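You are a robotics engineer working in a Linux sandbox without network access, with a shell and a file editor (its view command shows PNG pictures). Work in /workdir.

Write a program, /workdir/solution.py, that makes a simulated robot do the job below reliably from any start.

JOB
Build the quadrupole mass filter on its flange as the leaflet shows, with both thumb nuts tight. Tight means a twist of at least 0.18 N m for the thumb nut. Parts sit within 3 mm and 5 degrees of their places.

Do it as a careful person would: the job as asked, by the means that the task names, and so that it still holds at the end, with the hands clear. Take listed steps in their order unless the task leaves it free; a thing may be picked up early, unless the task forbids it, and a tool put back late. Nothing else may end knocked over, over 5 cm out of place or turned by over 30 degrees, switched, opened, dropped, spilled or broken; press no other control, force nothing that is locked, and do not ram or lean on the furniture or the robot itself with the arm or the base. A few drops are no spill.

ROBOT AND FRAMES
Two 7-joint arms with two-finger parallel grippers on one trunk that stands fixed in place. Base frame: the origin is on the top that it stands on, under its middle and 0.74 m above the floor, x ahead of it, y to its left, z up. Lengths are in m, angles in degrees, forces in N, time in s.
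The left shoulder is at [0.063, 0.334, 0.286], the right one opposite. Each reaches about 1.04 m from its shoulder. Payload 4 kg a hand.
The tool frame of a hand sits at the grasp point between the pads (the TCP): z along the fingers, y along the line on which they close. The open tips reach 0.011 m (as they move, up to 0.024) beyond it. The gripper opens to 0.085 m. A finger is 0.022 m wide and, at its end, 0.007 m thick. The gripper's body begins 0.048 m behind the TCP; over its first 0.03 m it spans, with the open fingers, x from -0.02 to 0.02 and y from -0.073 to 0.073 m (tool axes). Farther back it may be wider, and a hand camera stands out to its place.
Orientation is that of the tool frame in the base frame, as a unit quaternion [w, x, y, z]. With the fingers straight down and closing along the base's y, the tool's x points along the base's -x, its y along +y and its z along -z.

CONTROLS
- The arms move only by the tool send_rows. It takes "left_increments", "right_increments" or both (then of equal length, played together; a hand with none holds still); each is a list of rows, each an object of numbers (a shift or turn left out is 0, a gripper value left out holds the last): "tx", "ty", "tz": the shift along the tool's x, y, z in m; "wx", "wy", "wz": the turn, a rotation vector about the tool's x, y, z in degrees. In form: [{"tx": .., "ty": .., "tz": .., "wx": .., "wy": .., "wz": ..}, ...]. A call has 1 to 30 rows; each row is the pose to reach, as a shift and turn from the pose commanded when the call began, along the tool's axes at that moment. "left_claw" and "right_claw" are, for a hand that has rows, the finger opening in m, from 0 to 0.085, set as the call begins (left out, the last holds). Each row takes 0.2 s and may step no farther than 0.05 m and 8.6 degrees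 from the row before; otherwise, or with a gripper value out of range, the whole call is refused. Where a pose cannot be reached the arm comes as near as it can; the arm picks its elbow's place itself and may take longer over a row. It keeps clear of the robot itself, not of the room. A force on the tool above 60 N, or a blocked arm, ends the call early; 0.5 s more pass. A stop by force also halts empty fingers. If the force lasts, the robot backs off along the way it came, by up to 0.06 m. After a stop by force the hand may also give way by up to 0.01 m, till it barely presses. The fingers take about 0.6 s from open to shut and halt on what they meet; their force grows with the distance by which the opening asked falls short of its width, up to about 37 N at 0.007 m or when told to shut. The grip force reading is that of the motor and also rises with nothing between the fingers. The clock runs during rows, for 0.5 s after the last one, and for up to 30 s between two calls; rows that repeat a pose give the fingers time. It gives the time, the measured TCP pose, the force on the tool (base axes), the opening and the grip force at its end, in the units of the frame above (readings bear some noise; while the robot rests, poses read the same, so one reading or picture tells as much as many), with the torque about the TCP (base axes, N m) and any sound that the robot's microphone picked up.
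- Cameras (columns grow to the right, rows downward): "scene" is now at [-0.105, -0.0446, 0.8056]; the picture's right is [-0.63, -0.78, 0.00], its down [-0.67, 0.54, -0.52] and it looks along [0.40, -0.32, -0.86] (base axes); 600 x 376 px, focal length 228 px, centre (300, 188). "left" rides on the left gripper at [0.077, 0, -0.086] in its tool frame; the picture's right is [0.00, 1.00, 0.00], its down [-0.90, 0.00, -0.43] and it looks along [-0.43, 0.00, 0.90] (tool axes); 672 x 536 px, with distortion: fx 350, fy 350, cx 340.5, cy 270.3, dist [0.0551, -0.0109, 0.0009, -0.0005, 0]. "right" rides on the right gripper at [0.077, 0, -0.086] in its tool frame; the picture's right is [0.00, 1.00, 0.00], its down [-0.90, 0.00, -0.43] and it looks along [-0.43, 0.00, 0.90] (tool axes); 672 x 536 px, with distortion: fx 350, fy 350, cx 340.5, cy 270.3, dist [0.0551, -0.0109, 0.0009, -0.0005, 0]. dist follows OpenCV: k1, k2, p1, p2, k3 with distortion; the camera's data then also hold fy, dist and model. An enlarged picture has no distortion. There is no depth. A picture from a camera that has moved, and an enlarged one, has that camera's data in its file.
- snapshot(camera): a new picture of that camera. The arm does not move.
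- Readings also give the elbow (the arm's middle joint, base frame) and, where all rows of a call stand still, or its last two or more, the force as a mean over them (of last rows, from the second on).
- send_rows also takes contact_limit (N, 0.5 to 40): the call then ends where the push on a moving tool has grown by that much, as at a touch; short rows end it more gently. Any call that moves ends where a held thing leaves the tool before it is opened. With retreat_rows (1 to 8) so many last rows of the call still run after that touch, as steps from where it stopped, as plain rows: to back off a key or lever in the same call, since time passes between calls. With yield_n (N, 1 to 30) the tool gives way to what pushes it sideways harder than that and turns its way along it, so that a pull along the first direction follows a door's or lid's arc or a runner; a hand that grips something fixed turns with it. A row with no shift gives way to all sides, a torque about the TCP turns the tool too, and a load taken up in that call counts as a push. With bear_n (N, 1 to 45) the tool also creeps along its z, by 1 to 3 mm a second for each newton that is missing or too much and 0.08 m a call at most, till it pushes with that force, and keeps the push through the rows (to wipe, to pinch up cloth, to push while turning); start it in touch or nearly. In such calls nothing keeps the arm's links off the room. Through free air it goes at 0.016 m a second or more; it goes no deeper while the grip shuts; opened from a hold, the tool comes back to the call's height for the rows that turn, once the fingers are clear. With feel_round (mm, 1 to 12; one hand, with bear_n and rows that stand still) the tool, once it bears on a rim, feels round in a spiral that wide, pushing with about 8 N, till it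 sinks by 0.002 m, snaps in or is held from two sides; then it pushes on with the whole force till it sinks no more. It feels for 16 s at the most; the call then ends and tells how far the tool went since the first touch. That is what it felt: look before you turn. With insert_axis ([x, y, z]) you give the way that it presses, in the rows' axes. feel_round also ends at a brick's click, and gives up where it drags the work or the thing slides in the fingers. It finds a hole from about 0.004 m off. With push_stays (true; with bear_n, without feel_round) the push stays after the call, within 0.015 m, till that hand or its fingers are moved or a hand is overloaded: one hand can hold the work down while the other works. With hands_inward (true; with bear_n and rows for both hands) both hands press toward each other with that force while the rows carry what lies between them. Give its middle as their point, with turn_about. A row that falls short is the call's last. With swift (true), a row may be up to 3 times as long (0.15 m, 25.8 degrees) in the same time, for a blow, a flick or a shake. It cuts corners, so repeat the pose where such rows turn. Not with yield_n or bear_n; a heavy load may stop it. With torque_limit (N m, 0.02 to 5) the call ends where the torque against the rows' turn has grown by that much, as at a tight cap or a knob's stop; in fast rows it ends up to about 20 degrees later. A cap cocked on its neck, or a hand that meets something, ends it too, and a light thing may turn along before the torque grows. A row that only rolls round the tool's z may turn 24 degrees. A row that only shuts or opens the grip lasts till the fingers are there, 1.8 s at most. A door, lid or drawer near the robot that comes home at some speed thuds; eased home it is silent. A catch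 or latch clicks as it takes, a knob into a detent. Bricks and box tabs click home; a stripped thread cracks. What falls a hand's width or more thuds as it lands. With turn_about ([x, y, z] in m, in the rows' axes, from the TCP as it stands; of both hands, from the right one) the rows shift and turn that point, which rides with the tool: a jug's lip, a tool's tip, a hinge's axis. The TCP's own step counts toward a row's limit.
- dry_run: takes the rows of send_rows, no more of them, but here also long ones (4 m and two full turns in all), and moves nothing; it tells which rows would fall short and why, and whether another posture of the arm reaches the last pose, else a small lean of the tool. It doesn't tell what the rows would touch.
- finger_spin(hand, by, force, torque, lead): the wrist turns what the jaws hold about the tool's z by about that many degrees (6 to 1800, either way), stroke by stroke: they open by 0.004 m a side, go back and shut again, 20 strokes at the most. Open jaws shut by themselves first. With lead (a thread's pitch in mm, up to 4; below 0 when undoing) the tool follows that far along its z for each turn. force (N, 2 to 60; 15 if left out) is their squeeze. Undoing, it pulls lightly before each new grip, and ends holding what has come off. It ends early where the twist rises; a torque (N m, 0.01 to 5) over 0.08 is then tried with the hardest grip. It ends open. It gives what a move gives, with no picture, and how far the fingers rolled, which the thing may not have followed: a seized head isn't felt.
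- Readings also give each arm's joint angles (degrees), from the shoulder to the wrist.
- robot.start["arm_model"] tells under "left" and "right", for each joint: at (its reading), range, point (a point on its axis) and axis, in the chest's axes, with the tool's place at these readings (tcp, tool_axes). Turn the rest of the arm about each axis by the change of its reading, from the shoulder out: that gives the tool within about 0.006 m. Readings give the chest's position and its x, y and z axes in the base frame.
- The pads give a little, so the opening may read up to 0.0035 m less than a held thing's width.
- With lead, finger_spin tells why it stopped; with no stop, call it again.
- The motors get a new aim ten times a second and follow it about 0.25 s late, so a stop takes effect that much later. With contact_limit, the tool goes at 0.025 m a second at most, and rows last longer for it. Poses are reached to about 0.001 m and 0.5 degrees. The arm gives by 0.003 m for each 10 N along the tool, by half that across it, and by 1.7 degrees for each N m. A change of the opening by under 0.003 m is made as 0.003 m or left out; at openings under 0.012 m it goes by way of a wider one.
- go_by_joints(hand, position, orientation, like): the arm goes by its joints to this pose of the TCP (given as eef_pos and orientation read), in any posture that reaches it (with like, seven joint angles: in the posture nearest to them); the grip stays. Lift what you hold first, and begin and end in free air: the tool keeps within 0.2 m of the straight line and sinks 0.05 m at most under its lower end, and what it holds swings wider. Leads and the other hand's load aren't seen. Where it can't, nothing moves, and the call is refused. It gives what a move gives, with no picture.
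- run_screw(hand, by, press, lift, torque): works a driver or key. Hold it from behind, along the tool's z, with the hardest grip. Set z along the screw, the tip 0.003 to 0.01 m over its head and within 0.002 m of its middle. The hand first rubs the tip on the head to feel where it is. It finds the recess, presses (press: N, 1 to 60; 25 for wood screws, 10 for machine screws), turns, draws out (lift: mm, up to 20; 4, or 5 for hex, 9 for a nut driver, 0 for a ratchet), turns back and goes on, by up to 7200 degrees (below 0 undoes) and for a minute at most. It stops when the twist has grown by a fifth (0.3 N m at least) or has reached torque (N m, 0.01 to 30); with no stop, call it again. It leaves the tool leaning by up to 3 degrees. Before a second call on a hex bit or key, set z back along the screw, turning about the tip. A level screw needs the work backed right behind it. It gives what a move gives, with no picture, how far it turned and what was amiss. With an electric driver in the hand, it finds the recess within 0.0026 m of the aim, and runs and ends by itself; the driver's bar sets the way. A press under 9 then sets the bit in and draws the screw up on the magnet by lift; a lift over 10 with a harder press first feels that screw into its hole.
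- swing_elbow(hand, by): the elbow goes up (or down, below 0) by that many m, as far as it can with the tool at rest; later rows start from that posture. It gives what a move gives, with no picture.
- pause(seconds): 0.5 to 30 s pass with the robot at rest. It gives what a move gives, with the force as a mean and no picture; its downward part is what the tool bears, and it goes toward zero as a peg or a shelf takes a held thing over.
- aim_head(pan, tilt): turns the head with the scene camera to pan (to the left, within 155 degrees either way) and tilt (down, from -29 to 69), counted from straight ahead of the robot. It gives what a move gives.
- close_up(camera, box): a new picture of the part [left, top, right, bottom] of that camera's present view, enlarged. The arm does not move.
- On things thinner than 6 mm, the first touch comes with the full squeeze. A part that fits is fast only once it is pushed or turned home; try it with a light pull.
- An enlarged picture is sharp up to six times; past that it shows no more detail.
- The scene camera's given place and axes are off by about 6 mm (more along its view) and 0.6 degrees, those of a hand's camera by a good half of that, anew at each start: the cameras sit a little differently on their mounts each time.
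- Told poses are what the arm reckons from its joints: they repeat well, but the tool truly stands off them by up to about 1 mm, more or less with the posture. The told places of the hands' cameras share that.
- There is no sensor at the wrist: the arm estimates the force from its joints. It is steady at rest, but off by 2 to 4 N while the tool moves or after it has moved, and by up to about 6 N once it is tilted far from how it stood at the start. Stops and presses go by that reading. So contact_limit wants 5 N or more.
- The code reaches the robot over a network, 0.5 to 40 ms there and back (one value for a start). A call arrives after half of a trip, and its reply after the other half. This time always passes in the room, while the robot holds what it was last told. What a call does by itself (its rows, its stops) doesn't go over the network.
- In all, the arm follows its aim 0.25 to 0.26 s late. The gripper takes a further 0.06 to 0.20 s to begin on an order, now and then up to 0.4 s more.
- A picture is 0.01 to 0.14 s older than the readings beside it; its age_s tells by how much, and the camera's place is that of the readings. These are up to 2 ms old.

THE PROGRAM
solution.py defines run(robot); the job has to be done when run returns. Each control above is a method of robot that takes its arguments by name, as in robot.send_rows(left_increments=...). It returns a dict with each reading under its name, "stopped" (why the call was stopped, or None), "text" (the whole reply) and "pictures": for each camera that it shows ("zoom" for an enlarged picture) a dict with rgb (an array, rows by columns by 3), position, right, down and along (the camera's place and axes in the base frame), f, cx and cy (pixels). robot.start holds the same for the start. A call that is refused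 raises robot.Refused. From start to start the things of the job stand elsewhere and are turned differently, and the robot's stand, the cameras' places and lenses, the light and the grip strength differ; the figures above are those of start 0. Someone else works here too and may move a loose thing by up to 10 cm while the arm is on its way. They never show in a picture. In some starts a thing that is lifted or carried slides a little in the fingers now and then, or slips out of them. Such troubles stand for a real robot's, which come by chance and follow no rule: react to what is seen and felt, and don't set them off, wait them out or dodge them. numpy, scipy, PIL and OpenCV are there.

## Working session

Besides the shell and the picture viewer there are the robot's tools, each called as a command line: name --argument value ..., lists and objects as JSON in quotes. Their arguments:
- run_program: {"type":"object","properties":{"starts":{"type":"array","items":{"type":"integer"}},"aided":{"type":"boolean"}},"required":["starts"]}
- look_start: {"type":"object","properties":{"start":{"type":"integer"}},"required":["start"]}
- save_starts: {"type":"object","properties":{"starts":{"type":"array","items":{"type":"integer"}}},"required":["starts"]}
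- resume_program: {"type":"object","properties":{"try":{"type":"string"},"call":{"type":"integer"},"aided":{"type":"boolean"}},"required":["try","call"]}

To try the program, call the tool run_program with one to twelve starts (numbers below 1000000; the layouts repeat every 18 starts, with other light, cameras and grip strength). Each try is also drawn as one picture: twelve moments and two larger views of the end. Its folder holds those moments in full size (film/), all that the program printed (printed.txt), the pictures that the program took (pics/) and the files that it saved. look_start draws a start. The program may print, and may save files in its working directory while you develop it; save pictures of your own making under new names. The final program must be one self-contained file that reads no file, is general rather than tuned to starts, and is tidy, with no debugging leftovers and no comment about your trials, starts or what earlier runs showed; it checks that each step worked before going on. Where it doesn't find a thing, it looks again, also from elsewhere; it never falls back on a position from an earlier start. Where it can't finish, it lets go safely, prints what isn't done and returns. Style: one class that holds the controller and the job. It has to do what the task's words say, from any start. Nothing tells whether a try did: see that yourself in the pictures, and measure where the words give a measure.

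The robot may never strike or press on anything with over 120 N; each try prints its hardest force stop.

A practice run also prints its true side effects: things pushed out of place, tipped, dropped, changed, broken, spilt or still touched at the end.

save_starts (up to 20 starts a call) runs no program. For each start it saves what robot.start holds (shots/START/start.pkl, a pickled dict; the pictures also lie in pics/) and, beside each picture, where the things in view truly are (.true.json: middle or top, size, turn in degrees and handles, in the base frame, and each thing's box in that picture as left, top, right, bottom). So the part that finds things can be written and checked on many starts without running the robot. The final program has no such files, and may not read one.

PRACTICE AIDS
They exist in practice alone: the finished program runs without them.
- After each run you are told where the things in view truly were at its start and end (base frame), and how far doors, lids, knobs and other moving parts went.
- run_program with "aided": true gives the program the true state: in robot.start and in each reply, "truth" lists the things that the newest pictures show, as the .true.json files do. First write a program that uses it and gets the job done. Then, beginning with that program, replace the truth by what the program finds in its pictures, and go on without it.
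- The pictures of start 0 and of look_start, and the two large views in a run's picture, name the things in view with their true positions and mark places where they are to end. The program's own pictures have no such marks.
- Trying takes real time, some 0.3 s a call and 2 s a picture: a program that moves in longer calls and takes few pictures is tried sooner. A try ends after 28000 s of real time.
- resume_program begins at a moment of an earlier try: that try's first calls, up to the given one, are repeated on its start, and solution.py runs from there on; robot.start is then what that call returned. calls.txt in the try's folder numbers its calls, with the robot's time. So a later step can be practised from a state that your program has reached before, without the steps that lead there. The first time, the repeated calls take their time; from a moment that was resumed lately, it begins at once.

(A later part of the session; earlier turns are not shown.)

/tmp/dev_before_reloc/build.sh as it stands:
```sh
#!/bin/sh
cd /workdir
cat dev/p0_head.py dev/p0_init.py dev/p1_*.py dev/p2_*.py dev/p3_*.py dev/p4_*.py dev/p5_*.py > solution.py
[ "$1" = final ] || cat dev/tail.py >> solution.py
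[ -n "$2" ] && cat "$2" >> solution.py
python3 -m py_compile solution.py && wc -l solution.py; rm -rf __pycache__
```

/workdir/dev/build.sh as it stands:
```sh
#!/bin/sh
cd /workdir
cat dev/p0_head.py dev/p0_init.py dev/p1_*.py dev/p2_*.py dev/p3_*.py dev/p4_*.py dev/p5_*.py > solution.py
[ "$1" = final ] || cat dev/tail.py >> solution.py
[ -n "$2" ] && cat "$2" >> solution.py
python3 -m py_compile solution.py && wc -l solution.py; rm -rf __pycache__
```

```bash
cd /workdir && cat dev/tail.py dev/chaos.py dev/story.py dev/ed.py; df -h . | tail -1
```

```text
# ---- DEV HOOKS ----
import time as _t, pickle as _p, traceback as _tb
np.set_printoptions(precision=1, suppress=True, linewidth=200)
_TQ = []; _LOG = open("dev.txt", "w"); _N = [0]; _PICS = []
_NAME = {'entrance lens':'entrance lens','white pole collar':'white collar','pink pole collar':'pink collar','exit lens':'exit lens','pole rod':'rod','long sleeve':'sleeve','short spacer':'spacer','thumb nut':'nut'}
def _d(T): return 'None' if T is None else '%s y%.1f t%.1f' % (T[:3, 3] * 1e3, azimuth(T[:3, 0]), angle(T[:3, 2], UP))
def _say(s, *a): print('%6.1f #%d' % (s.now['time'], _N[0]), *a, file=_LOG, flush=True)
def _err(s, kind, T):
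    c = carry(T, UP * PARTS[kind].height / 2 + UP * .002 * (kind == 'exit lens')); tr = [t for t in getattr(s, 'truth', []) if _NAME.get(t['name']) == kind]
    if not tr: return ''
    t = min(tr, key=lambda t: norm(c - t['centre'])); return 'ERR %s tt%s' % ((c - t['centre']) * 1e3, t.get('tilt'))
def _hook(name, after):
    f = getattr(Builder, name)
    def g(s, *a, **k):
        t = _t.process_time()
        try: r = f(s, *a, **k)
        except Exception as e:
            if not getattr(e, 'told', 0): _say(s, 'RAISE in', name, repr(e)); e.told = 1
            raise
        m = after(s, r, *a, **k)
        if m: _say(s, name, m, '(%.1fs)' % (_t.process_time() - t))
        return r
    setattr(Builder, name, g)
def _look(s, r, hand, *a, **k):
    r.number = len(_PICS); _PICS.append(dict(jpg=cv2.imencode('.jpg', np.ascontiguousarray(r.rgb[..., ::-1]), [1, 93])[1], pose=r.pose, f=r.f, centre=r.centre, margin=cv2.imencode('.png', (r.margin > 0).astype('u1'))[1], tool=s.tool(hand), hand=hand, fits=[], time=s.now['time'], call=_N[0], truth=getattr(s, 'truth', None),
        state=dict(leaflet=s.leaflet, flange=s.flange, boards=dict(s.boards), seated=len(s.seated), astray=dict(s.astray), held=s.held and SimpleNamespace(**vars(s.held)), loose=[SimpleNamespace(**vars(o)) for o in s.loose], mounts=dict(s.mounts), lenses={h: dict(pose=l.pose, f=l.f, centre=l.centre) for h, l in s.lenses.items()})))
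    s.last = []
def _fit(s, r, picture, edges, *a, **k):
    if hasattr(picture, 'number'): _PICS[picture.number]['fits'].append((s.project(picture, s.visible_edges(edges, r.pose, picture.pose[:3, 3])[0]).astype('f2'), r.support, r.pose)); s.last.append(r.support)
def _sup(s): return 'pic%d sup %s' % (len(_PICS) - 1, ' '.join('%.2f' % v for v in getattr(s, 'last', [])[-6:]))
_hook('look', _look); _hook('fit', _fit)
_hook('play', lambda s, r, h, poses, *a, **k: None if r else 'MISS %s %s off %s F %s J %s' % (h, (s.now['stopped'] or '')[:50], (s.tool(h)[:3, 3] - poses[-1][:3, 3]) * 1e3, s.now[h + '_ft_force'], s.now[h + '_joint angles']))
_hook('in_reach', lambda s, r, h, stops: None if r else 'NO %s %s' % (h, _d(stops[-1])))
_hook('solve_mount', lambda s, r, *a: None) if 0 else None
_hook('calibrate', lambda s, r, h: '%s %s mount %s %s flange %s' % (h, r, s.mounts[h][:3, 3] * 1e3, np.degrees(rotation_vector(s.mounts[h][:3, :3])), _d(s.flange)))
_hook('find_leaflet', lambda s, r: str([(l[:3] * 1e3, azimuth(l[3:6])) for l in s.leaflet]))
_hook('prepare', lambda s, r: str({k: [(v * 1e3).astype(int).tolist() for v in l] for k, l in s.leads.items()}))
_hook('survey', lambda s, r, place, *a: 'pic%d at %s boards %s: ' % (len(_PICS) - 1, place * 1e3, [k[0] for k in s.boards]) + '; '.join('%s %s t%.0f s%.2f' % (o.kind[:4], (middle_of(o.kind, o.pose) * 1e3).astype(int), angle(o.pose[:3, 2], UP), o.support) for o in r if o.kind == STEPS[len(s.seated)].kind) + ' TRUE ' + ' '.join('%s t%s' % ((np.array(t['centre']) * 1e3).astype(int), t['tilt']) for t in getattr(s, 'truth', []) if _NAME.get(t['name']) == STEPS[len(s.seated)].kind))
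_hook('approach', lambda s, g, *a, **k: ('' if g.direct else 'DETOUR ') + '%s %s %s lean %.0f hold %s open %.0f %s %s' % (g.hand, g.part.kind, _d(g.part.pose), angle(g.hold[:3, 2], -UP) * np.sign(-g.hold[0, 2] + 1e-9), carry(g.hold, UP * fingertip(PARTS[g.part.kind].width)) * 1e3, g.opening * 1e3, _sup(s), _err(s, g.part.kind, g.part.pose)))
_hook('take', lambda s, r, g: 'w %.1f' % (s.now[g.hand + '_gripper_width'] * 1e3))
_hook('measure_flange', lambda s, r, h: '%s %s %s' % (r, _d(s.flange), _sup(s)))
_hook('check_grip', lambda s, r, h: '%s in flange %s %s' % (_sup(s), _d(inv(s.flange) @ s.tool(h) @ s.held.pose), _err(s, s.held.kind, s.tool(h) @ s.held.pose)))
_hook('enter', lambda s, r, st: 'spin %.0f release %.1f' % (azimuth(r[0][:3, 0]), r[1] * 1e3))
_lg = Builder.let_go
def _let(s): _say(s, 'let_go at %.1f F %s' % (s.held_height() * 1e3, s.now[s.held.hand + '_ft_force'])); _lg(s)
Builder.let_go = _let
_hook('inspect', lambda s, r, st: '%s %s %s %s' % (st.kind, _d(None if r is None else inv(s.flange) @ r), _sup(s), '' if r is None else _err(s, st.kind, r)))
for _n in ('install', 'free', 'run_down', 'tighten'): _hook(_n, lambda s, r, st, *a: 'DONE ' + st.kind)
_hook('set_down', lambda s, r: str({k: v * 1e3 for k, v in s.astray.items()}))
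for _n in ('recover', 'carry_to_flange', 'locate', 'travel', 'park'): _hook(_n, lambda s, r, *a, **k: None)
def _wr(s, r, st):
    m = '%s %s' % (r, ' '.join(_TQ)); _TQ.clear(); return m
_hook('wring', _wr)
class _Spy:
    def __init__(s, r): s.r = r; s.start = r.start; s.Refused = r.Refused
    def __getattr__(s, n):
        def g(**k):
            r = getattr(s.r, n)(**k); _N[0] += 1
            if 'truth' in r and n == 'close_up': s.b.truth = r['truth']
            if n == 'finger_spin': _say(s.b, 'spin', r['stopped'], r[k['hand'] + '_eef_pos'], r[k['hand'] + '_wrist_torque'])
            if r.get('sound') or 'thud' in r.get('text', '') or 'crack' in r.get('text', ''): _say(s.b, 'SOUND', [l for l in r['text'].split('\n') if 'thud' in l or 'sound' in l or 'crack' in l])
            if len(s.b.seated) == 14 and n in ('send_rows', 'pause'): _TQ.extend('%.2f/%.1f' % (r[h + '_wrist_torque'][2], r[h + '_gripper_width'] * 1e3) for h in SHOULDER if r[h + '_gripper_width'] < .027)
            return r
        return g
def run(robot):
    spy = _Spy(robot); b = spy.b = Builder(spy)
    try: b.build()
    except Exception: _tb.print_exc(file=_LOG); print(_tb.format_exc()[-600:])
    finally: _p.dump(_PICS, open('pics.pkl', 'wb')); _say(b, 'END cpu %.0f' % _t.process_time()); _LOG.close()


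# ---- CHAOS: deliberate drops ----
import os as _os
_P = {'entrance lens': .4, 'white collar': .7, 'sleeve': .6, 'pink collar': .5, 'rod': .4, 'spacer': .7, 'exit lens': .7, 'nut': .8}
_R = np.random.default_rng(); _C = {'n': None, 'step': -1}
_take, _play, _insp, _ease = Builder.take, Builder.play, Builder.inspect, Builder.ease_past
def _take2(s, g):
    _take(s, g); _C['n'] = None
    if _C['step'] != len(s.seated):
        _C['step'] = len(s.seated)
        if _R.random() < _P[g.part.kind]: _C['n'] = int(_R.integers(8, 26))
def _play2(s, hand, poses, opening=None, **k):
    if not s.held or _C['n'] is None or hand != s.held.hand: return _play(s, hand, poses, opening, **k)
    if _C['n'] >= len(poses): _C['n'] -= len(poses); return _play(s, hand, poses, opening, **k)
    n, _C['n'] = _C['n'], None
    if n: _play(s, hand, poses[:n], opening, **k)
    _say(s, 'CHAOS drop', s.held.kind, _d(s.tool(hand) @ s.held.pose))
    _play(s, hand, poses[n:n + 1], PARTS[s.held.kind].width + .006)
    return _play(s, hand, [s.aim[hand]] * 2, 0)
def _ease2(s, *a): _C['n'] = None; return _ease(s, *a)
def _insp2(s, st):
    r = _insp(s, st)
    if r is not None and st.kind == 'nut' and r[2, 3] < THREAD_START + .002: return s.flange @ frame(st.seat)
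    return r
Builder.take, Builder.play, Builder.inspect, Builder.ease_past = _take2, _play2, _insp2, _ease2
Builder.tighten = lambda s, st: None
"""story.py RUNPREFIX: what followed each drop"""
import sys,glob,re
w=int(sys.argv[2]) if len(sys.argv)>2 else 0
for d in sorted(glob.glob('/workdir/runs/%s*'%sys.argv[1])):
    print('==',d.split('/')[-1]); on=False; buf=[]
    for l in list(open(d+'/dev.txt'))+['0 #0 EOF']:
        if not on and ('CHAOS' in l or 'RAISE' in l or 'Traceback' in l): on=True; buf=[]
        if on: buf.append(l.rstrip())
        if on and ('install DONE' in l or 'EOF' in l):
            on=False; ok='DONE' in l; R=[re.search(r"in (\w+)",x).group(1) for x in buf if 'RAISE' in x]
            ap=[re.sub(r'.*approach ','',x).split(' hold')[0] for x in buf if ' approach ' in x and 'RAISE' not in x]
            print('OK  ' if ok else 'FAIL',buf[0].split()[0],re.sub(r'\s+',' ',re.sub(r".*(CHAOS drop|RuntimeError)",'',buf[0]))[:52],'| surveys',sum(' survey ' in x for x in buf),','.join(R[1:]),'|',' > '.join(re.sub(r'\s+',' ',a) for a in ap[:3]))
            if w and not ok: print('\n'.join(x[:w] for x in buf if 'in_reach' not in x and 'measure_fl' not in x))
"""ed(file, old, new): exact single replacement; sub(file, name, text): replaces a whole method."""
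import re,glob
def _f(f): return glob.glob('/workdir/dev/%s*.py'%f)[0]
def ed(f,old,new):
    f=_f(f); s=open(f).read(); assert s.count(old)==1,(f,s.count(old),old[:60]); open(f,'w').write(s.replace(old,new))
def sub(f,name,text):
    f=_f(f); s=open(f).read()
    m=re.search(r'(    @staticmethod\n)?    def %s\(.*?(?=\n    @staticmethod|\n    def |\n\n\ndef |\Z)'%name,s,re.S); assert m,name
    body=text.strip('\n')+'\n' if text.strip() else ''
    tail=s[m.end():]
    if tail.startswith('\n\n\ndef'): body=body.rstrip('\n')
    if not body: tail=tail[1:]
    open(f,'w').write(s[:m.start()]+body+tail)
/dev/vda        252G  3.4G   78G   5% /
```

```bash
cd /workdir && rm -rf runs/*/pics && cp -r dev /tmp/dev_ctx4_start && dev/build.sh dev
```

```text
1500 solution.py
```

run_program --starts '[18,19,20,21,22,23,24,25,26,27,28,29]' --aided true

```text
start 18: the program ran to its end; ended at 1112 s after 574 calls; force stops 0; side effects: none; picture: runs/024_start18/film.png
truly, at the start (base frame, m): entrance lens middle [0.038, -0.2, 0.018], turned -4.0 degrees; white pole collar middle [0.159, -0.225, 0.024], turned -173.0 degrees; pink pole collar middle [0.163, -0.133, 0.022], turned -4.0 degrees; exit lens middle [0.043, -0.124, 0.02], turned -4.0 degrees; pole rod middle [0.601, -0.121, 0.058], turned -12.0 degrees; pole rod middle [0.644, -0.13, 0.058], turned -12.0 degrees; pole rod middle [0.687, -0.139, 0.058], turned -12.0 degrees; pole rod middle [0.73, -0.149, 0.058], turned -12.0 degrees; long sleeve middle [0.589, -0.176, 0.04], turned -12.0 degrees; short spacer middle [0.651, -0.18, 0.016], turned 15.0 degrees; long sleeve middle [0.718, -0.203, 0.04], turned -12.0 degrees; short spacer middle [0.62, -0.224, 0.016], turned -159.0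 degrees; thumb nut middle [0.584, -0.21, 0.016], turned 80.0 degrees; thumb nut middle [0.674, -0.229, 0.016], turned -6.0 degrees; quadrupole leaflet middle [0.637, 0.151, 0.133], turned -13.0 degrees; pole board middle [0.654, -0.19, 0.019], turned -12.0 degrees
truly, at the end (base frame, m): entrance lens middle [0.381, -0.191, 0.025], turned 0.0 degrees; white pole collar middle [0.38, -0.19, 0.035], turned -180.0 degrees; pink pole collar middle [0.38, -0.19, 0.113], turned 0.0 degrees; exit lens middle [0.381, -0.19, 0.137], turned 0.0 degrees; pole rod middle [0.388, -0.198, 0.081], turned -19.0 degrees; pole rod middle [0.388, -0.182, 0.081], turned -31.0 degrees; pole rod middle [0.372, -0.182, 0.081], turned 0.0 degrees; pole rod middle [0.372, -0.198, 0.081], turned -35.0 degrees; long sleeve middle [0.346, -0.191, 0.075], turned -9.0 degrees; short spacer middle [0.414, -0.19, 0.126], turned -33.0 degrees; long sleeve middle [0.414, -0.19, 0.075], turned 17.0 degrees; short spacer middle [0.346, -0.19, 0.126], turned -143.0 degrees; thumb nut middle [0.346, -0.19, 0.144], turned 15.0 degrees; thumb nut middle [0.414, -0.19, 0.144], turned -38.0 degrees; blue lab t-shirt middle [0.267, 0.042, 0.044], its own corners (two of the hem, then the upper outer ends) [[0.276, -0.052, 0.004], [0.248, 0.052, 0.002], [0.396, -0.038, 0.012], [0.208, -0.027, 0.001]], the middle of its top edge [0.3, 0.153, 0.004], 12% lying open; quadrupole leaflet middle [0.637, 0.151, 0.133], turned -13.0 degrees
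Setback: the fingers did not shut on the spacer.
Setback: the nut slipped out of the fingers.
The mass filter is built, and both thumb nuts are tight.

start 19: the program ran to its end; ended at 1045 s after 553 calls; force stops 0; side effects: none; picture: runs/024_start19/film.png
truly, at the start (base frame, m): entrance lens middle [0.155, -0.205, 0.018], turned -14.0 degrees; white pole collar middle [0.239, -0.246, 0.024], turned 13.0 degrees; pink pole collar middle [0.29, -0.161, 0.022], turned -14.0 degrees; exit lens middle [0.174, -0.132, 0.02], turned -14.0 degrees; pole rod middle [0.672, -0.136, 0.058], turned 1.0 degrees; pole rod middle [0.716, -0.136, 0.058], turned 1.0 degrees; pole rod middle [0.76, -0.135, 0.058], turned 1.0 degrees; pole rod middle [0.804, -0.135, 0.058], turned 1.0 degrees; long sleeve middle [0.672, -0.192, 0.04], turned 1.0 degrees; short spacer middle [0.769, -0.2, 0.016], turned -140.0 degrees; long sleeve middle [0.804, -0.191, 0.04], turned 1.0 degrees; short spacer middle [0.815, -0.235, 0.016], turned -69.0 degrees; thumb nut middle [0.698, -0.244, 0.016], turned 1.0 degrees; thumb nut middle [0.78, -0.243, 0.016], turned 1.0 degrees; blue lab t-shirt middle [0.367, 0.042, 0.044], its own corners (two of the hem, then the upper outer ends) [[0.376, -0.052, 0.004], [0.348, 0.052, 0.002], [0.496, -0.038, 0.012], [0.308, -0.027, 0.001]], the middle of its top edge [0.4, 0.153, 0.004], 12% lying open; quadrupole flange middle [0.48, -0.19, 0.077], turned 0.0 degrees
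truly, at the end (base frame, m): entrance lens middle [0.481, -0.19, 0.025], turned 0.0 degrees; white pole collar middle [0.481, -0.19, 0.035], turned -180.0 degrees; pink pole collar middle [0.48, -0.191, 0.113], turned 0.0 degrees; exit lens middle [0.481, -0.191, 0.137], turned 0.0 degrees; pole rod middle [0.472, -0.182, 0.081], turned 3.0 degrees; pole rod middle [0.488, -0.198, 0.081], turned -40.0 degrees; pole rod middle [0.489, -0.182, 0.081], turned 6.0 degrees; pole rod middle [0.473, -0.198, 0.081], turned 68.0 degrees; long sleeve middle [0.446, -0.191, 0.075], turned -27.0 degrees; long sleeve middle [0.514, -0.19, 0.075], turned -15.0 degrees; short spacer middle [0.447, -0.19, 0.126], turned -56.0 degrees; thumb nut middle [0.446, -0.19, 0.144], turned -33.0 degrees; thumb nut middle [0.514, -0.19, 0.144], turned -46.0 degrees; blue lab t-shirt middle [0.367, 0.042, 0.044], its own corners (two of the hem, then the upper outer ends) [[0.376, -0.052, 0.004], [0.348, 0.052, 0.002], [0.496, -0.038, 0.012], [0.308, -0.027, 0.001]], the middle of its top edge [0.4, 0.153, 0.004], 12% lying open
The mass filter is built, and both thumb nuts are tight.

start 20: the program ran to its end; ended at 992 s after 760 calls; force stops 1, the hardest at 60 N; side effects: none; picture: runs/024_start20/film.png
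truly, at the start (base frame, m): entrance lens middle [0.065, -0.227, 0.018], turned 2.0 degrees; white pole collar middle [0.182, -0.213, 0.024], turned 175.0 degrees; pink pole collar middle [0.182, -0.147, 0.022], turned 2.0 degrees; exit lens middle [0.062, -0.151, 0.02], turned 2.0 degrees; pole rod middle [0.575, -0.166, 0.058], turned 8.0 degrees; pole rod middle [0.619, -0.159, 0.058], turned 8.0 degrees; pole rod middle [0.662, -0.153, 0.058], turned 8.0 degrees; pole rod middle [0.706, -0.147, 0.058], turned 8.0 degrees; long sleeve middle [0.583, -0.221, 0.04], turned 8.0 degrees; short spacer middle [0.656, -0.244, 0.016], turned -93.0 degrees; long sleeve middle [0.714, -0.202, 0.04], turned 8.0 degrees; short spacer middle [0.67, -0.208, 0.016], turned 8.0 degrees; thumb nut middle [0.6, -0.258, 0.016], turned 105.0 degrees; thumb nut middle [0.696, -0.257, 0.016], turned 8.0 degrees; quadrupole leaflet middle [0.656, 0.02, 0.133], turned -1.0 degrees; pole board middle [0.649, -0.212, 0.019], turned 8.0 degrees
truly, at the end (base frame, m): entrance lens middle [0.38, -0.19, 0.026], turned 0.0 degrees; white pole collar middle [0.38, -0.19, 0.035], turned -180.0 degrees; pink pole collar middle [0.38, -0.19, 0.113], turned 0.0 degrees; exit lens middle [0.417, -0.08, 0.004], turned 134.0 degrees; pole rod middle [0.388, -0.183, 0.081], turned -11.0 degrees; pole rod middle [0.372, -0.182, 0.081], turned 19.0 degrees; pole rod middle [0.388, -0.198, 0.081], turned 11.0 degrees; pole rod middle [0.372, -0.198, 0.081], turned -10.0 degrees; long sleeve middle [0.346, -0.19, 0.075], turned -21.0 degrees; short spacer middle [0.346, -0.19, 0.127], turned -59.0 degrees; long sleeve middle [0.414, -0.19, 0.075], turned 52.0 degrees; short spacer middle [0.414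, -0.19, 0.127], turned 13.0 degrees; thumb nut middle [0.6, -0.258, 0.016], turned 105.0 degrees; thumb nut middle [0.696, -0.257, 0.016], turned 8.0 degrees; blue lab t-shirt middle [0.268, 0.042, 0.043], its own corners (two of the hem, then the upper outer ends) [[0.275, -0.052, 0.003], [0.248, 0.052, 0.002], [0.406, -0.035, 0.007], [0.208, -0.027, 0.001]], the middle of its top edge [0.3, 0.152, 0.004], 12% lying open
Setback: the pink collar slipped out of the fingers.
Setback: the exit lens slipped out of the fingers.
Setback: the fingers did not shut on the exit lens.
Setback: there is no way to take the exit lens.
Setback: there is no way to take the exit lens.
Setback: the fingers did not shut on the exit lens.
Setback: the fingers did not shut on the exit lens.
Setback: there is no way to take the exit lens.
Setback: there is no way to take the exit lens.
Setback: there is no way to take the exit lens.
Setback: no exit lens is to be seen.
Setback: there is no way to take the exit lens.
Setback: the right arm was held up on its way.
Setback: there is no way to take the exit lens.
Setback: the right arm was held up on its way.
Setback: there is no way to take the exit lens.
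Setback: the left arm was held up on its way.
Not finished: the exit lens is not in its seat. Still to do: exit lens, nut, nut, tightening the nuts.

start 21: the program ran to its end; ended at 1135 s after 596 calls; force stops 0; side effects: none; picture: runs/024_start21/film.png
truly, at the start (base frame, m): entrance lens middle [0.056, -0.231, 0.018], turned -2.0 degrees; white pole collar middle [0.176, -0.234, 0.024], turned -2.0 degrees; pink pole collar middle [0.168, -0.171, 0.022], turned 176.0 degrees; exit lens middle [0.058, -0.155, 0.02], turned -2.0 degrees; pole rod middle [0.582, -0.142, 0.058], turned 5.0 degrees; pole rod middle [0.626, -0.138, 0.058], turned 5.0 degrees; pole rod middle [0.67, -0.135, 0.058], turned 5.0 degrees; pole rod middle [0.714, -0.131, 0.058], turned 5.0 degrees; long sleeve middle [0.587, -0.198, 0.04], turned 5.0 degrees; short spacer middle [0.615, -0.185, 0.016], turned 65.0 degrees; long sleeve middle [0.718, -0.187, 0.04], turned 5.0 degrees; short spacer middle [0.666, -0.184, 0.016], turned -77.0 degrees; thumb nut middle [0.646, -0.232, 0.016], turned 32.0 degrees; thumb nut middle [0.698, -0.241, 0.016], turned 5.0 degrees; quadrupole leaflet middle [0.74, 0.044, 0.133], turned 6.0 degrees; pole board middle [0.653, -0.192, 0.019], turned 5.0 degrees
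truly, at the end (base frame, m): entrance lens middle [0.38, -0.19, 0.025], turned 0.0 degrees; white pole collar middle [0.38, -0.19, 0.035], turned 0.0 degrees; pink pole collar middle [0.38, -0.19, 0.113], turned 180.0 degrees; exit lens middle [0.381, -0.19, 0.137], turned 180.0 degrees; pole rod middle [0.388, -0.182, 0.081], turned -12.0 degrees; pole rod middle [0.372, -0.181, 0.081], turned 19.0 degrees; pole rod middle [0.388, -0.198, 0.081], turned 3.0 degrees; pole rod middle [0.372, -0.198, 0.081], turned -11.0 degrees; long sleeve middle [0.346, -0.19, 0.075], turned -6.0 degrees; short spacer middle [0.346, -0.19, 0.126], turned 140.0 degrees; long sleeve middle [0.414, -0.19, 0.075], turned -15.0 degrees; short spacer middle [0.414, -0.19, 0.126], turned -20.0 degrees; thumb nut middle [0.414, -0.19, 0.144], turned -16.0 degrees; thumb nut middle [0.346, -0.19, 0.144], turned -28.0 degrees; blue lab t-shirt middle [0.267, 0.042, 0.044], its own corners (two of the hem, then the upper outer ends) [[0.276, -0.052, 0.004], [0.248, 0.052, 0.002], [0.396, -0.039, 0.012], [0.208, -0.027, 0.001]], the middle of its top edge [0.3, 0.152, 0.004], 12% lying open
Setback: the white collar slipped out of the fingers.
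Setback: the sleeve slipped out of the fingers.
Setback: the sleeve slipped out of the fingers.
The mass filter is built, and both thumb nuts are tight.

start 22: the program ran to its end; ended at 1064 s after 548 calls; force stops 0; side effects: none; picture: runs/024_start22/film.png
truly, at the start (base frame, m): entrance lens middle [0.047, -0.225, 0.018], turned 2.0 degrees; white pole collar middle [0.167, -0.222, 0.024], turned 2.0 degrees; pink pole collar middle [0.165, -0.146, 0.022], turned 2.0 degrees; exit lens middle [0.045, -0.149, 0.02], turned 2.0 degrees; pole rod middle [0.597, -0.125, 0.058], turned -8.0 degrees; pole rod middle [0.64, -0.131, 0.058], turned -8.0 degrees; pole rod middle [0.684, -0.137, 0.058], turned -8.0 degrees; pole rod middle [0.727, -0.143, 0.058], turned -8.0 degrees; long sleeve middle [0.589, -0.18, 0.04], turned -8.0 degrees; short spacer middle [0.648, -0.162, 0.016], turned 80.0 degrees; long sleeve middle [0.72, -0.199, 0.04], turned -8.0 degrees; short spacer middle [0.647, -0.217, 0.016], turned 101.0 degrees; thumb nut middle [0.591, -0.22, 0.016], turned 32.0 degrees; thumb nut middle [0.688, -0.247, 0.016], turned -8.0 degrees; blue lab t-shirt middle [0.267, 0.042, 0.044], its own corners (two of the hem, then the upper outer ends) [[0.276, -0.052, 0.004], [0.248, 0.052, 0.002], [0.396, -0.039, 0.012], [0.208, -0.027, 0.001]], the middle of its top edge [0.3, 0.152, 0.004], 12% lying open; quadrupole flange middle [0.38, -0.19, 0.077], turned 0.0 degrees
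truly, at the end (base frame, m): entrance lens middle [0.38, -0.191, 0.025], turned -1.0 degrees; white pole collar middle [0.38, -0.19, 0.035], turned -1.0 degrees; pink pole collar middle [0.38, -0.19, 0.113], turned 0.0 degrees; exit lens middle [0.38, -0.191, 0.137], turned 180.0 degrees; pole rod middle [0.388, -0.182, 0.081], turned -25.0 degrees; pole rod middle [0.372, -0.182, 0.081], turned 7.0 degrees; pole rod middle [0.388, -0.198, 0.081], turned -6.0 degrees; pole rod middle [0.372, -0.198, 0.081], turned -26.0 degrees; long sleeve middle [0.346, -0.19, 0.075], turned -24.0 degrees; short spacer middle [0.414, -0.191, 0.126], turned 5.0 degrees; long sleeve middle [0.414, -0.19, 0.075], turned 9.0 degrees; short spacer middle [0.346, -0.19, 0.126], turned 127.0 degrees; thumb nut middle [0.346, -0.19, 0.144], turned -9.0 degrees; thumb nut middle [0.414, -0.19, 0.144], turned -66.0 degrees; blue lab t-shirt middle [0.267, 0.042, 0.044], its own corners (two of the hem, then the upper outer ends) [[0.276, -0.052, 0.004], [0.248, 0.052, 0.002], [0.396, -0.039, 0.012], [0.208, -0.027, 0.001]], the middle of its top edge [0.3, 0.152, 0.004], 12% lying open
Setback: the fingers did not shut on the spacer.
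The mass filter is built, and both thumb nuts are tight.

start 23: the program ran to its end; ended at 1067 s after 545 calls; force stops 0; side effects: none; picture: runs/024_start23/film.png
truly, at the start (base frame, m): entrance lens middle [0.034, -0.205, 0.018], turned -8.0 degrees; white pole collar middle [0.161, -0.252, 0.022], turned 60.0 degrees; pink pole collar middle [0.175, -0.143, 0.022], turned -7.0 degrees; exit lens middle [0.044, -0.13, 0.02], turned -8.0 degrees; pole rod middle [0.577, -0.141, 0.058], turned 7.0 degrees; pole rod middle [0.621, -0.136, 0.058], turned 7.0 degrees; pole rod middle [0.665, -0.13, 0.058], turned 7.0 degrees; pole rod middle [0.708, -0.125, 0.058], turned 7.0 degrees; long sleeve middle [0.584, -0.197, 0.04], turned 7.0 degrees; short spacer middle [0.628, -0.191, 0.016], turned 7.0 degrees; long sleeve middle [0.715, -0.181, 0.04], turned 7.0 degrees; short spacer middle [0.6, -0.167, 0.016], turned -142.0 degrees; thumb nut middle [0.606, -0.25, 0.016], turned -178.0 degrees; thumb nut middle [0.672, -0.227, 0.016], turned 108.0 degrees; quadrupole flange middle [0.38, -0.19, 0.077], turned 0.0 degrees; pole board middle [0.65, -0.189, 0.019], turned 7.0 degrees
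truly, at the end (base frame, m): entrance lens middle [0.381, -0.19, 0.025], turned 0.0 degrees; white pole collar middle [0.38, -0.19, 0.035], turned -180.0 degrees; pink pole collar middle [0.38, -0.19, 0.113], turned 0.0 degrees; exit lens middle [0.38, -0.19, 0.137], turned 0.0 degrees; pole rod middle [0.372, -0.182, 0.081], turned 20.0 degrees; pole rod middle [0.388, -0.198, 0.081], turned -4.0 degrees; pole rod middle [0.388, -0.182, 0.081], turned -15.0 degrees; pole rod middle [0.372, -0.197, 0.081], turned -11.0 degrees; long sleeve middle [0.346, -0.19, 0.075], turned -7.0 degrees; short spacer middle [0.346, -0.19, 0.126], turned 19.0 degrees; long sleeve middle [0.414, -0.19, 0.075], turned -23.0 degrees; short spacer middle [0.414, -0.19, 0.126], turned 144.0 degrees; thumb nut middle [0.414, -0.19, 0.144], turned 134.0 degrees; thumb nut middle [0.346, -0.19, 0.144], turned 93.0 degrees; blue lab t-shirt middle [0.267, 0.042, 0.044], its own corners (two of the hem, then the upper outer ends) [[0.276, -0.052, 0.004], [0.248, 0.052, 0.002], [0.396, -0.038, 0.012], [0.208, -0.027, 0.001]], the middle of its top edge [0.3, 0.153, 0.004], 12% lying open
Setback: the rod slipped out of the fingers.
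The mass filter is built, and both thumb nuts are tight.

start 24: the program ran to its end; ended at 1022 s after 533 calls; force stops 0; side effects: none; picture: runs/024_start24/film.png
truly, at the start (base frame, m): entrance lens middle [0.157, -0.245, 0.018], turned 4.0 degrees; white pole collar middle [0.277, -0.237, 0.024], turned 4.0 degrees; pink pole collar middle [0.249, -0.147, 0.022], turned -107.0 degrees; exit lens middle [0.152, -0.169, 0.02], turned 4.0 degrees; pole rod middle [0.677, -0.197, 0.058], turned 35.0 degrees; pole rod middle [0.713, -0.172, 0.058], turned 35.0 degrees; pole rod middle [0.749, -0.147, 0.058], turned 35.0 degrees; pole rod middle [0.785, -0.122, 0.058], turned 35.0 degrees; long sleeve middle [0.709, -0.243, 0.04], turned 35.0 degrees; short spacer middle [0.717, -0.204, 0.016], turned 32.0 degrees; long sleeve middle [0.817, -0.168, 0.04], turned 35.0 degrees; short spacer middle [0.754, -0.179, 0.016], turned -81.0 degrees; thumb nut middle [0.76, -0.253, 0.016], turned -143.0 degrees; thumb nut middle [0.793, -0.211, 0.016], turned 119.0 degrees; blue lab t-shirt middle [0.367, 0.042, 0.044], its own corners (two of the hem, then the upper outer ends) [[0.376, -0.052, 0.004], [0.348, 0.052, 0.002], [0.496, -0.039, 0.012], [0.308, -0.027, 0.001]], the middle of its top edge [0.4, 0.152, 0.004], 12% lying open; quadrupole flange middle [0.48, -0.19, 0.077], turned 0.0 degrees
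truly, at the end (base frame, m): entrance lens middle [0.48, -0.19, 0.025], turned 0.0 degrees; white pole collar middle [0.48, -0.19, 0.035], turned 0.0 degrees; pink pole collar middle [0.48, -0.19, 0.113], turned 180.0 degrees; exit lens middle [0.48, -0.19, 0.137], turned 0.0 degrees; pole rod middle [0.473, -0.182, 0.081], turned 49.0 degrees; pole rod middle [0.489, -0.182, 0.081], turned 12.0 degrees; pole rod middle [0.488, -0.198, 0.081], turned -13.0 degrees; pole rod middle [0.473, -0.198, 0.081], turned 93.0 degrees; long sleeve middle [0.446, -0.19, 0.075], turned 63.0 degrees; short spacer middle [0.446, -0.19, 0.126], turned 108.0 degrees; long sleeve middle [0.514, -0.19, 0.075], turned 12.0 degrees; short spacer middle [0.514, -0.19, 0.126], turned -7.0 degrees; thumb nut middle [0.446, -0.19, 0.144], turned 150.0 degrees; thumb nut middle [0.514, -0.19, 0.144], turned 98.0 degrees; blue lab t-shirt middle [0.367, 0.042, 0.044], its own corners (two of the hem, then the upper outer ends) [[0.376, -0.052, 0.004], [0.348, 0.052, 0.002], [0.496, -0.039, 0.012], [0.308, -0.027, 0.001]], the middle of its top edge [0.4, 0.152, 0.004], 12% lying open
The mass filter is built, and both thumb nuts are tight.

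start 25: the program ran to its end; ended at 1021 s after 538 calls; force stops 0; side effects: none; picture: runs/024_start25/film.png
truly, at the start (base frame, m): entrance lens middle [0.053, -0.231, 0.018], turned 9.0 degrees; white pole collar middle [0.185, -0.221, 0.022], turned 91.0 degrees; pink pole collar middle [0.16, -0.137, 0.022], turned 9.0 degrees; exit lens middle [0.041, -0.156, 0.02], turned 9.0 degrees; pole rod middle [0.585, -0.155, 0.058], turned 10.0 degrees; pole rod middle [0.628, -0.147, 0.058], turned 10.0 degrees; pole rod middle [0.672, -0.14, 0.058], turned 10.0 degrees; pole rod middle [0.715, -0.132, 0.058], turned 10.0 degrees; long sleeve middle [0.595, -0.21, 0.04], turned 10.0 degrees; short spacer middle [0.638, -0.202, 0.016], turned 10.0 degrees; long sleeve middle [0.725, -0.187, 0.04], turned 10.0 degrees; short spacer middle [0.691, -0.209, 0.016], turned 9.0 degrees; thumb nut middle [0.608, -0.254, 0.016], turned -45.0 degrees; thumb nut middle [0.691, -0.248, 0.016], turned -141.0 degrees; quadrupole leaflet middle [0.632, 0.149, 0.133], turned 11.0 degrees; pole board middle [0.66, -0.199, 0.019], turned 10.0 degrees
truly, at the end (base frame, m): entrance lens middle [0.379, -0.191, 0.025], turned 178.0 degrees; white pole collar middle [0.379, -0.19, 0.035], turned 178.0 degrees; pink pole collar middle [0.379, -0.19, 0.113], turned -2.0 degrees; exit lens middle [0.38, -0.191, 0.137], turned 178.0 degrees; pole rod middle [0.387, -0.183, 0.081], turned -17.0 degrees; pole rod middle [0.386, -0.199, 0.081], turned 12.0 degrees; pole rod middle [0.371, -0.182, 0.081], turned 18.0 degrees; pole rod middle [0.371, -0.198, 0.081], turned -10.0 degrees; long sleeve middle [0.345, -0.189, 0.075], turned -21.0 degrees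; short spacer middle [0.345, -0.189, 0.126], turned 10.0 degrees; long sleeve middle [0.413, -0.191, 0.075], turned 51.0 degrees; short spacer middle [0.413, -0.191, 0.126], turned 83.0 degrees; thumb nut middle [0.413, -0.192, 0.144], turned -86.0 degrees; thumb nut middle [0.345, -0.19, 0.144], turned -164.0 degrees; blue lab t-shirt middle [0.267, 0.042, 0.044], its own corners (two of the hem, then the upper outer ends) [[0.276, -0.052, 0.004], [0.248, 0.052, 0.002], [0.396, -0.038, 0.012], [0.208, -0.027, 0.001]], the middle of its top edge [0.3, 0.153, 0.004], 12% lying open; quadrupole leaflet middle [0.632, 0.149, 0.133], turned 11.0 degrees
The mass filter is built, and both thumb nuts are tight.

start 26: the program ran to its end; ended at 992 s after 543 calls; force stops 0; side effects: none; picture: runs/024_start26/film.png
truly, at the start (base frame, m): entrance lens middle [0.038, -0.224, 0.018], turned -1.0 degrees; white pole collar middle [0.158, -0.226, 0.024], turned -1.0 degrees; pink pole collar middle [0.16, -0.15, 0.022], turned -1.0 degrees; exit lens middle [0.04, -0.148, 0.02], turned -1.0 degrees; pole rod middle [0.584, -0.134, 0.058], turned 0.0 degrees; pole rod middle [0.628, -0.134, 0.058], turned 0.0 degrees; pole rod middle [0.672, -0.134, 0.058], turned 0.0 degrees; pole rod middle [0.716, -0.134, 0.058], turned 0.0 degrees; long sleeve middle [0.584, -0.19, 0.04], turned 0.0 degrees; short spacer middle [0.615, -0.187, 0.016], turned -123.0 degrees; long sleeve middle [0.716, -0.19, 0.04], turned 0.0 degrees; short spacer middle [0.647, -0.233, 0.016], turned 156.0 degrees; thumb nut middle [0.574, -0.24, 0.016], turned -148.0 degrees; thumb nut middle [0.691, -0.242, 0.016], turned 0.0 degrees; quadrupole flange middle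 [0.38, -0.19, 0.077], turned 0.0 degrees; pole board middle [0.65, -0.19, 0.019], turned 0.0 degrees
truly, at the end (base frame, m): entrance lens middle [0.379, -0.19, 0.025], turned 0.0 degrees; white pole collar middle [0.38, -0.189, 0.035], turned 0.0 degrees; pink pole collar middle [0.38, -0.19, 0.113], turned -1.0 degrees; exit lens middle [0.38, -0.191, 0.138], turned 180.0 degrees; pole rod middle [0.388, -0.182, 0.081], turned -12.0 degrees; pole rod middle [0.372, -0.182, 0.081], turned -3.0 degrees; pole rod middle [0.388, -0.198, 0.081], turned -9.0 degrees; pole rod middle [0.372, -0.197, 0.081], turned -8.0 degrees; long sleeve middle [0.346, -0.189, 0.075], turned -10.0 degrees; short spacer middle [0.413, -0.19, 0.127], turned -93.0 degrees; long sleeve middle [0.413, -0.19, 0.075], turned -27.0 degrees; short spacer middle [0.345, -0.19, 0.126], turned 158.0 degrees; thumb nut middle [0.414, -0.19, 0.146], turned -93.0 degrees; thumb nut middle [0.346, -0.19, 0.144], turned -16.0 degrees; blue lab t-shirt middle [0.267, 0.042, 0.044], its own corners (two of the hem, then the upper outer ends) [[0.276, -0.052, 0.004], [0.248, 0.052, 0.002], [0.396, -0.038, 0.012], [0.208, -0.027, 0.001]], the middle of its top edge [0.3, 0.153, 0.004], 12% lying open
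The mass filter is built, and both thumb nuts are tight.

start 27: the program ran to its end; ended at 1101 s after 578 calls; force stops 0; side effects: none; picture: runs/024_start27/film.png
truly, at the start (base frame, m): entrance lens middle [0.056, -0.219, 0.018], turned 5.0 degrees; white pole collar middle [0.162, -0.217, 0.024], turned 55.0 degrees; pink pole collar middle [0.169, -0.133, 0.022], turned 5.0 degrees; exit lens middle [0.05, -0.143, 0.02], turned 5.0 degrees; pole rod middle [0.584, -0.129, 0.058], turned 2.0 degrees; pole rod middle [0.628, -0.127, 0.058], turned 2.0 degrees; pole rod middle [0.672, -0.126, 0.058], turned 2.0 degrees; pole rod middle [0.716, -0.124, 0.058], turned 2.0 degrees; long sleeve middle [0.586, -0.185, 0.04], turned 2.0 degrees; short spacer middle [0.698, -0.234, 0.016], turned -125.0 degrees; long sleeve middle [0.718, -0.18, 0.04], turned 2.0 degrees; short spacer middle [0.7, -0.152, 0.016], turned 118.0 degrees; thumb nut middle [0.614, -0.236, 0.016], turned 2.0 degrees; thumb nut middle [0.658, -0.24, 0.016], turned 28.0 degrees; quadrupole leaflet middle [0.748, 0.06, 0.133], turned 0.0 degrees; quadrupole flange middle [0.38, -0.19, 0.077], turned 0.0 degrees
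truly, at the end (base frame, m): entrance lens middle [0.379, -0.191, 0.025], turned -1.0 degrees; white pole collar middle [0.379, -0.19, 0.035], turned -1.0 degrees; pink pole collar middle [0.379, -0.191, 0.113], turned -1.0 degrees; exit lens middle [0.38, -0.191, 0.137], turned 179.0 degrees; pole rod middle [0.387, -0.183, 0.081], turned -12.0 degrees; pole rod middle [0.387, -0.198, 0.081], turned 40.0 degrees; pole rod middle [0.371, -0.182, 0.081], turned -2.0 degrees; pole rod middle [0.371, -0.198, 0.081], turned -12.0 degrees; long sleeve middle [0.346, -0.19, 0.075], turned -10.0 degrees; short spacer middle [0.345, -0.19, 0.126], turned -128.0 degrees; long sleeve middle [0.413, -0.191, 0.075], turned -26.0 degrees; short spacer middle [0.413, -0.191, 0.126], turned 44.0 degrees; thumb nut middle [0.345, -0.19, 0.144], turned -24.0 degrees; thumb nut middle [0.413, -0.191, 0.144], turned 2.0 degrees; blue lab t-shirt middle [0.267, 0.042, 0.044], its own corners (two of the hem, then the upper outer ends) [[0.276, -0.052, 0.004], [0.248, 0.052, 0.002], [0.396, -0.038, 0.012], [0.208, -0.027, 0.001]], the middle of its top edge [0.3, 0.153, 0.004], 12% lying open
Setback: the rod slipped out of the fingers.
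Setback: the rod slipped out of the fingers.
Setback: the rod slipped out of the fingers.
The mass filter is built, and both thumb nuts are tight.

start 28: the program ran to its end; ended at 1540 s after 1212 calls; force stops 1, the hardest at 60 N; side effects: none; picture: runs/024_start28/film.png
truly, at the start (base frame, m): entrance lens middle [0.046, -0.227, 0.018], turned -4.0 degrees; white pole collar middle [0.165, -0.235, 0.024], turned -4.0 degrees; pink pole collar middle [0.188, -0.131, 0.02], turned -132.0 degrees; exit lens middle [0.051, -0.152, 0.02], turned -4.0 degrees; pole rod middle [0.583, -0.13, 0.058], turned -5.0 degrees; pole rod middle [0.627, -0.133, 0.058], turned -5.0 degrees; pole rod middle [0.671, -0.137, 0.058], turned -5.0 degrees; pole rod middle [0.715, -0.14, 0.058], turned -5.0 degrees; long sleeve middle [0.579, -0.186, 0.04], turned -5.0 degrees; long sleeve middle [0.71, -0.196, 0.04], turned -5.0 degrees; short spacer middle [0.642, -0.257, 0.016], turned 10.0 degrees; thumb nut middle [0.574, -0.232, 0.016], turned 75.0 degrees; thumb nut middle [0.713, -0.238, 0.016], turned -103.0 degrees; blue lab t-shirt middle [0.267, 0.042, 0.044], its own corners (two of the hem, then the upper outer ends) [[0.276, -0.052, 0.004], [0.248, 0.052, 0.002], [0.396, -0.038, 0.012], [0.208, -0.027, 0.001]], the middle of its top edge [0.3, 0.153, 0.004], 12% lying open; quadrupole flange middle [0.38, -0.19, 0.077], turned 0.0 degrees; quadrupole leaflet middle [0.731, 0.042, 0.133], turned 10.0 degrees
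truly, at the end (base frame, m): entrance lens middle [0.119, -0.121, 0.044], turned 131.0 degrees; white pole collar middle [0.29, -0.31, 0.008], turned -60.0 degrees; pink pole collar middle [0.192, -0.129, 0.018], turned -125.0 degrees; exit lens middle [0.051, -0.152, 0.02], turned -4.0 degrees; pole rod middle [0.583, -0.13, 0.058], turned -5.0 degrees; pole rod middle [0.627, -0.133, 0.058], turned -5.0 degrees; pole rod middle [0.671, -0.137, 0.058], turned -5.0 degrees; pole rod middle [0.715, -0.14, 0.058], turned -5.0 degrees; long sleeve middle [0.579, -0.186, 0.04], turned -5.0 degrees; long sleeve middle [0.71, -0.196, 0.04], turned -5.0 degrees; short spacer middle [0.642, -0.257, 0.016], turned 10.0 degrees; thumb nut middle [0.574, -0.232, 0.016], turned 75.0 degrees; thumb nut middle [0.713, -0.238, 0.016], turned -103.0 degrees; blue lab t-shirt middle [0.267, 0.042, 0.044], its own corners (two of the hem, then the upper outer ends) [[0.276, -0.052, 0.004], [0.248, 0.052, 0.002], [0.396, -0.038, 0.012], [0.208, -0.027, 0.001]], the middle of its top edge [0.3, 0.153, 0.004], 12% lying open
Setback: the entrance lens slipped out of the fingers.
Setback: the left arm was held up on its way.
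Setback: no entrance lens is to be seen.
Setback: the entrance lens is not where it was seen.
Setback: the entrance lens is not where it was seen.
Setback: the right arm was held up on its way.
Setback: no entrance lens is to be seen.
Setback: no entrance lens is to be seen.
Setback: the entrance lens cannot be brought to the flange.
Setback: there is no way to take the entrance lens.
Setback: no entrance lens is to be seen.
Setback: there is no way to take the entrance lens.
Setback: no entrance lens is to be seen.
Setback: the entrance lens is not where it was seen.
Setback: the entrance lens is not where it was seen.
Setback: no entrance lens is to be seen.
Not finished: the entrance lens is not in its seat. Still to do: entrance lens, white collar, sleeve, sleeve, pink collar, rod, rod, rod, rod, spacer, spacer, exit lens, nut, nut, tightening the nuts.

start 29: the program ran to its end; ended at 1416 s after 869 calls; force stops 0; side effects: none; picture: runs/024_start29/film.png
truly, at the start (base frame, m): entrance lens middle [0.149, -0.206, 0.018], turned -10.0 degrees; white pole collar middle [0.236, -0.25, 0.022], turned -52.0 degrees; pink pole collar middle [0.281, -0.151, 0.022], turned -10.0 degrees; exit lens middle [0.162, -0.131, 0.02], turned -10.0 degrees; pole rod middle [0.694, -0.122, 0.058], turned -10.0 degrees; pole rod middle [0.824, -0.145, 0.058], turned -10.0 degrees; long sleeve middle [0.684, -0.177, 0.04], turned -10.0 degrees; short spacer middle [0.727, -0.185, 0.016], turned -10.0 degrees; long sleeve middle [0.814, -0.2, 0.04], turned -10.0 degrees; short spacer middle [0.77, -0.193, 0.016], turned -10.0 degrees; thumb nut middle [0.688, -0.242, 0.016], turned -55.0 degrees; thumb nut middle [0.757, -0.256, 0.016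], turned -122.0 degrees; blue lab t-shirt middle [0.367, 0.042, 0.044], its own corners (two of the hem, then the upper outer ends) [[0.376, -0.052, 0.004], [0.348, 0.052, 0.002], [0.496, -0.038, 0.012], [0.308, -0.027, 0.001]], the middle of its top edge [0.4, 0.153, 0.004], 12% lying open; quadrupole flange middle [0.48, -0.19, 0.077], turned 0.0 degrees; quadrupole leaflet middle [0.821, 0.062, 0.133], turned -12.0 degrees; lens board middle [0.215, -0.179, 0.008], turned -10.0 degrees
truly, at the end (base frame, m): entrance lens middle [0.48, -0.19, 0.026], turned 0.0 degrees; white pole collar middle [0.48, -0.19, 0.035], turned 0.0 degrees; pink pole collar middle [0.48, -0.189, 0.113], turned 0.0 degrees; exit lens middle [0.162, -0.131, 0.02], turned -10.0 degrees; pole rod middle [0.472, -0.182, 0.081], turned -11.0 degrees; pole rod middle [0.488, -0.198, 0.081], turned -57.0 degrees; pole rod middle [0.488, -0.182, 0.081], turned -11.0 degrees; pole rod middle [0.395, -0.317, 0.05], turned -30.0 degrees; long sleeve middle [0.446, -0.19, 0.075], turned -24.0 degrees; short spacer middle [0.727, -0.185, 0.016], turned -10.0 degrees; long sleeve middle [0.514, -0.19, 0.075], turned -12.0 degrees; thumb nut middle [0.688, -0.242, 0.016], turned -55.0 degrees; thumb nut middle [0.757, -0.256, 0.016], turned -122.0 degrees; blue lab t-shirt middle [0.367, 0.042, 0.044], its own corners (two of the hem, then the upper outer ends) [[0.376, -0.052, 0.004], [0.348, 0.052, 0.002], [0.496, -0.038, 0.012], [0.308, -0.027, 0.001]], the middle of its top edge [0.4, 0.153, 0.004], 12% lying open
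Setback: the rod cannot be made out between the fingers.
Setback: the rod is not where it was seen.
Setback: the rod is not where it was seen.
Setback: the rod is not where it was seen.
Setback: the fingers did not shut on the rod.
Setback: the rod is not where it was seen.
Setback: the rod is not where it was seen.
Setback: there is no way to take the rod.
Setback: the rod is not where it was seen.
Setback: the looks at the rod do not agree.
Setback: the looks at the rod do not agree.
Setback: the fingers did not shut on the rod.
Setback: the left arm was held up on its way.
Setback: the rod is not where it was seen.
Setback: the rod is not where it was seen.
Setback: there is no way to take the rod.
Not finished: the rod is not in its seat. Still to do: rod, spacer, spacer, exit lens, nut, nut, tightening the nuts.
```

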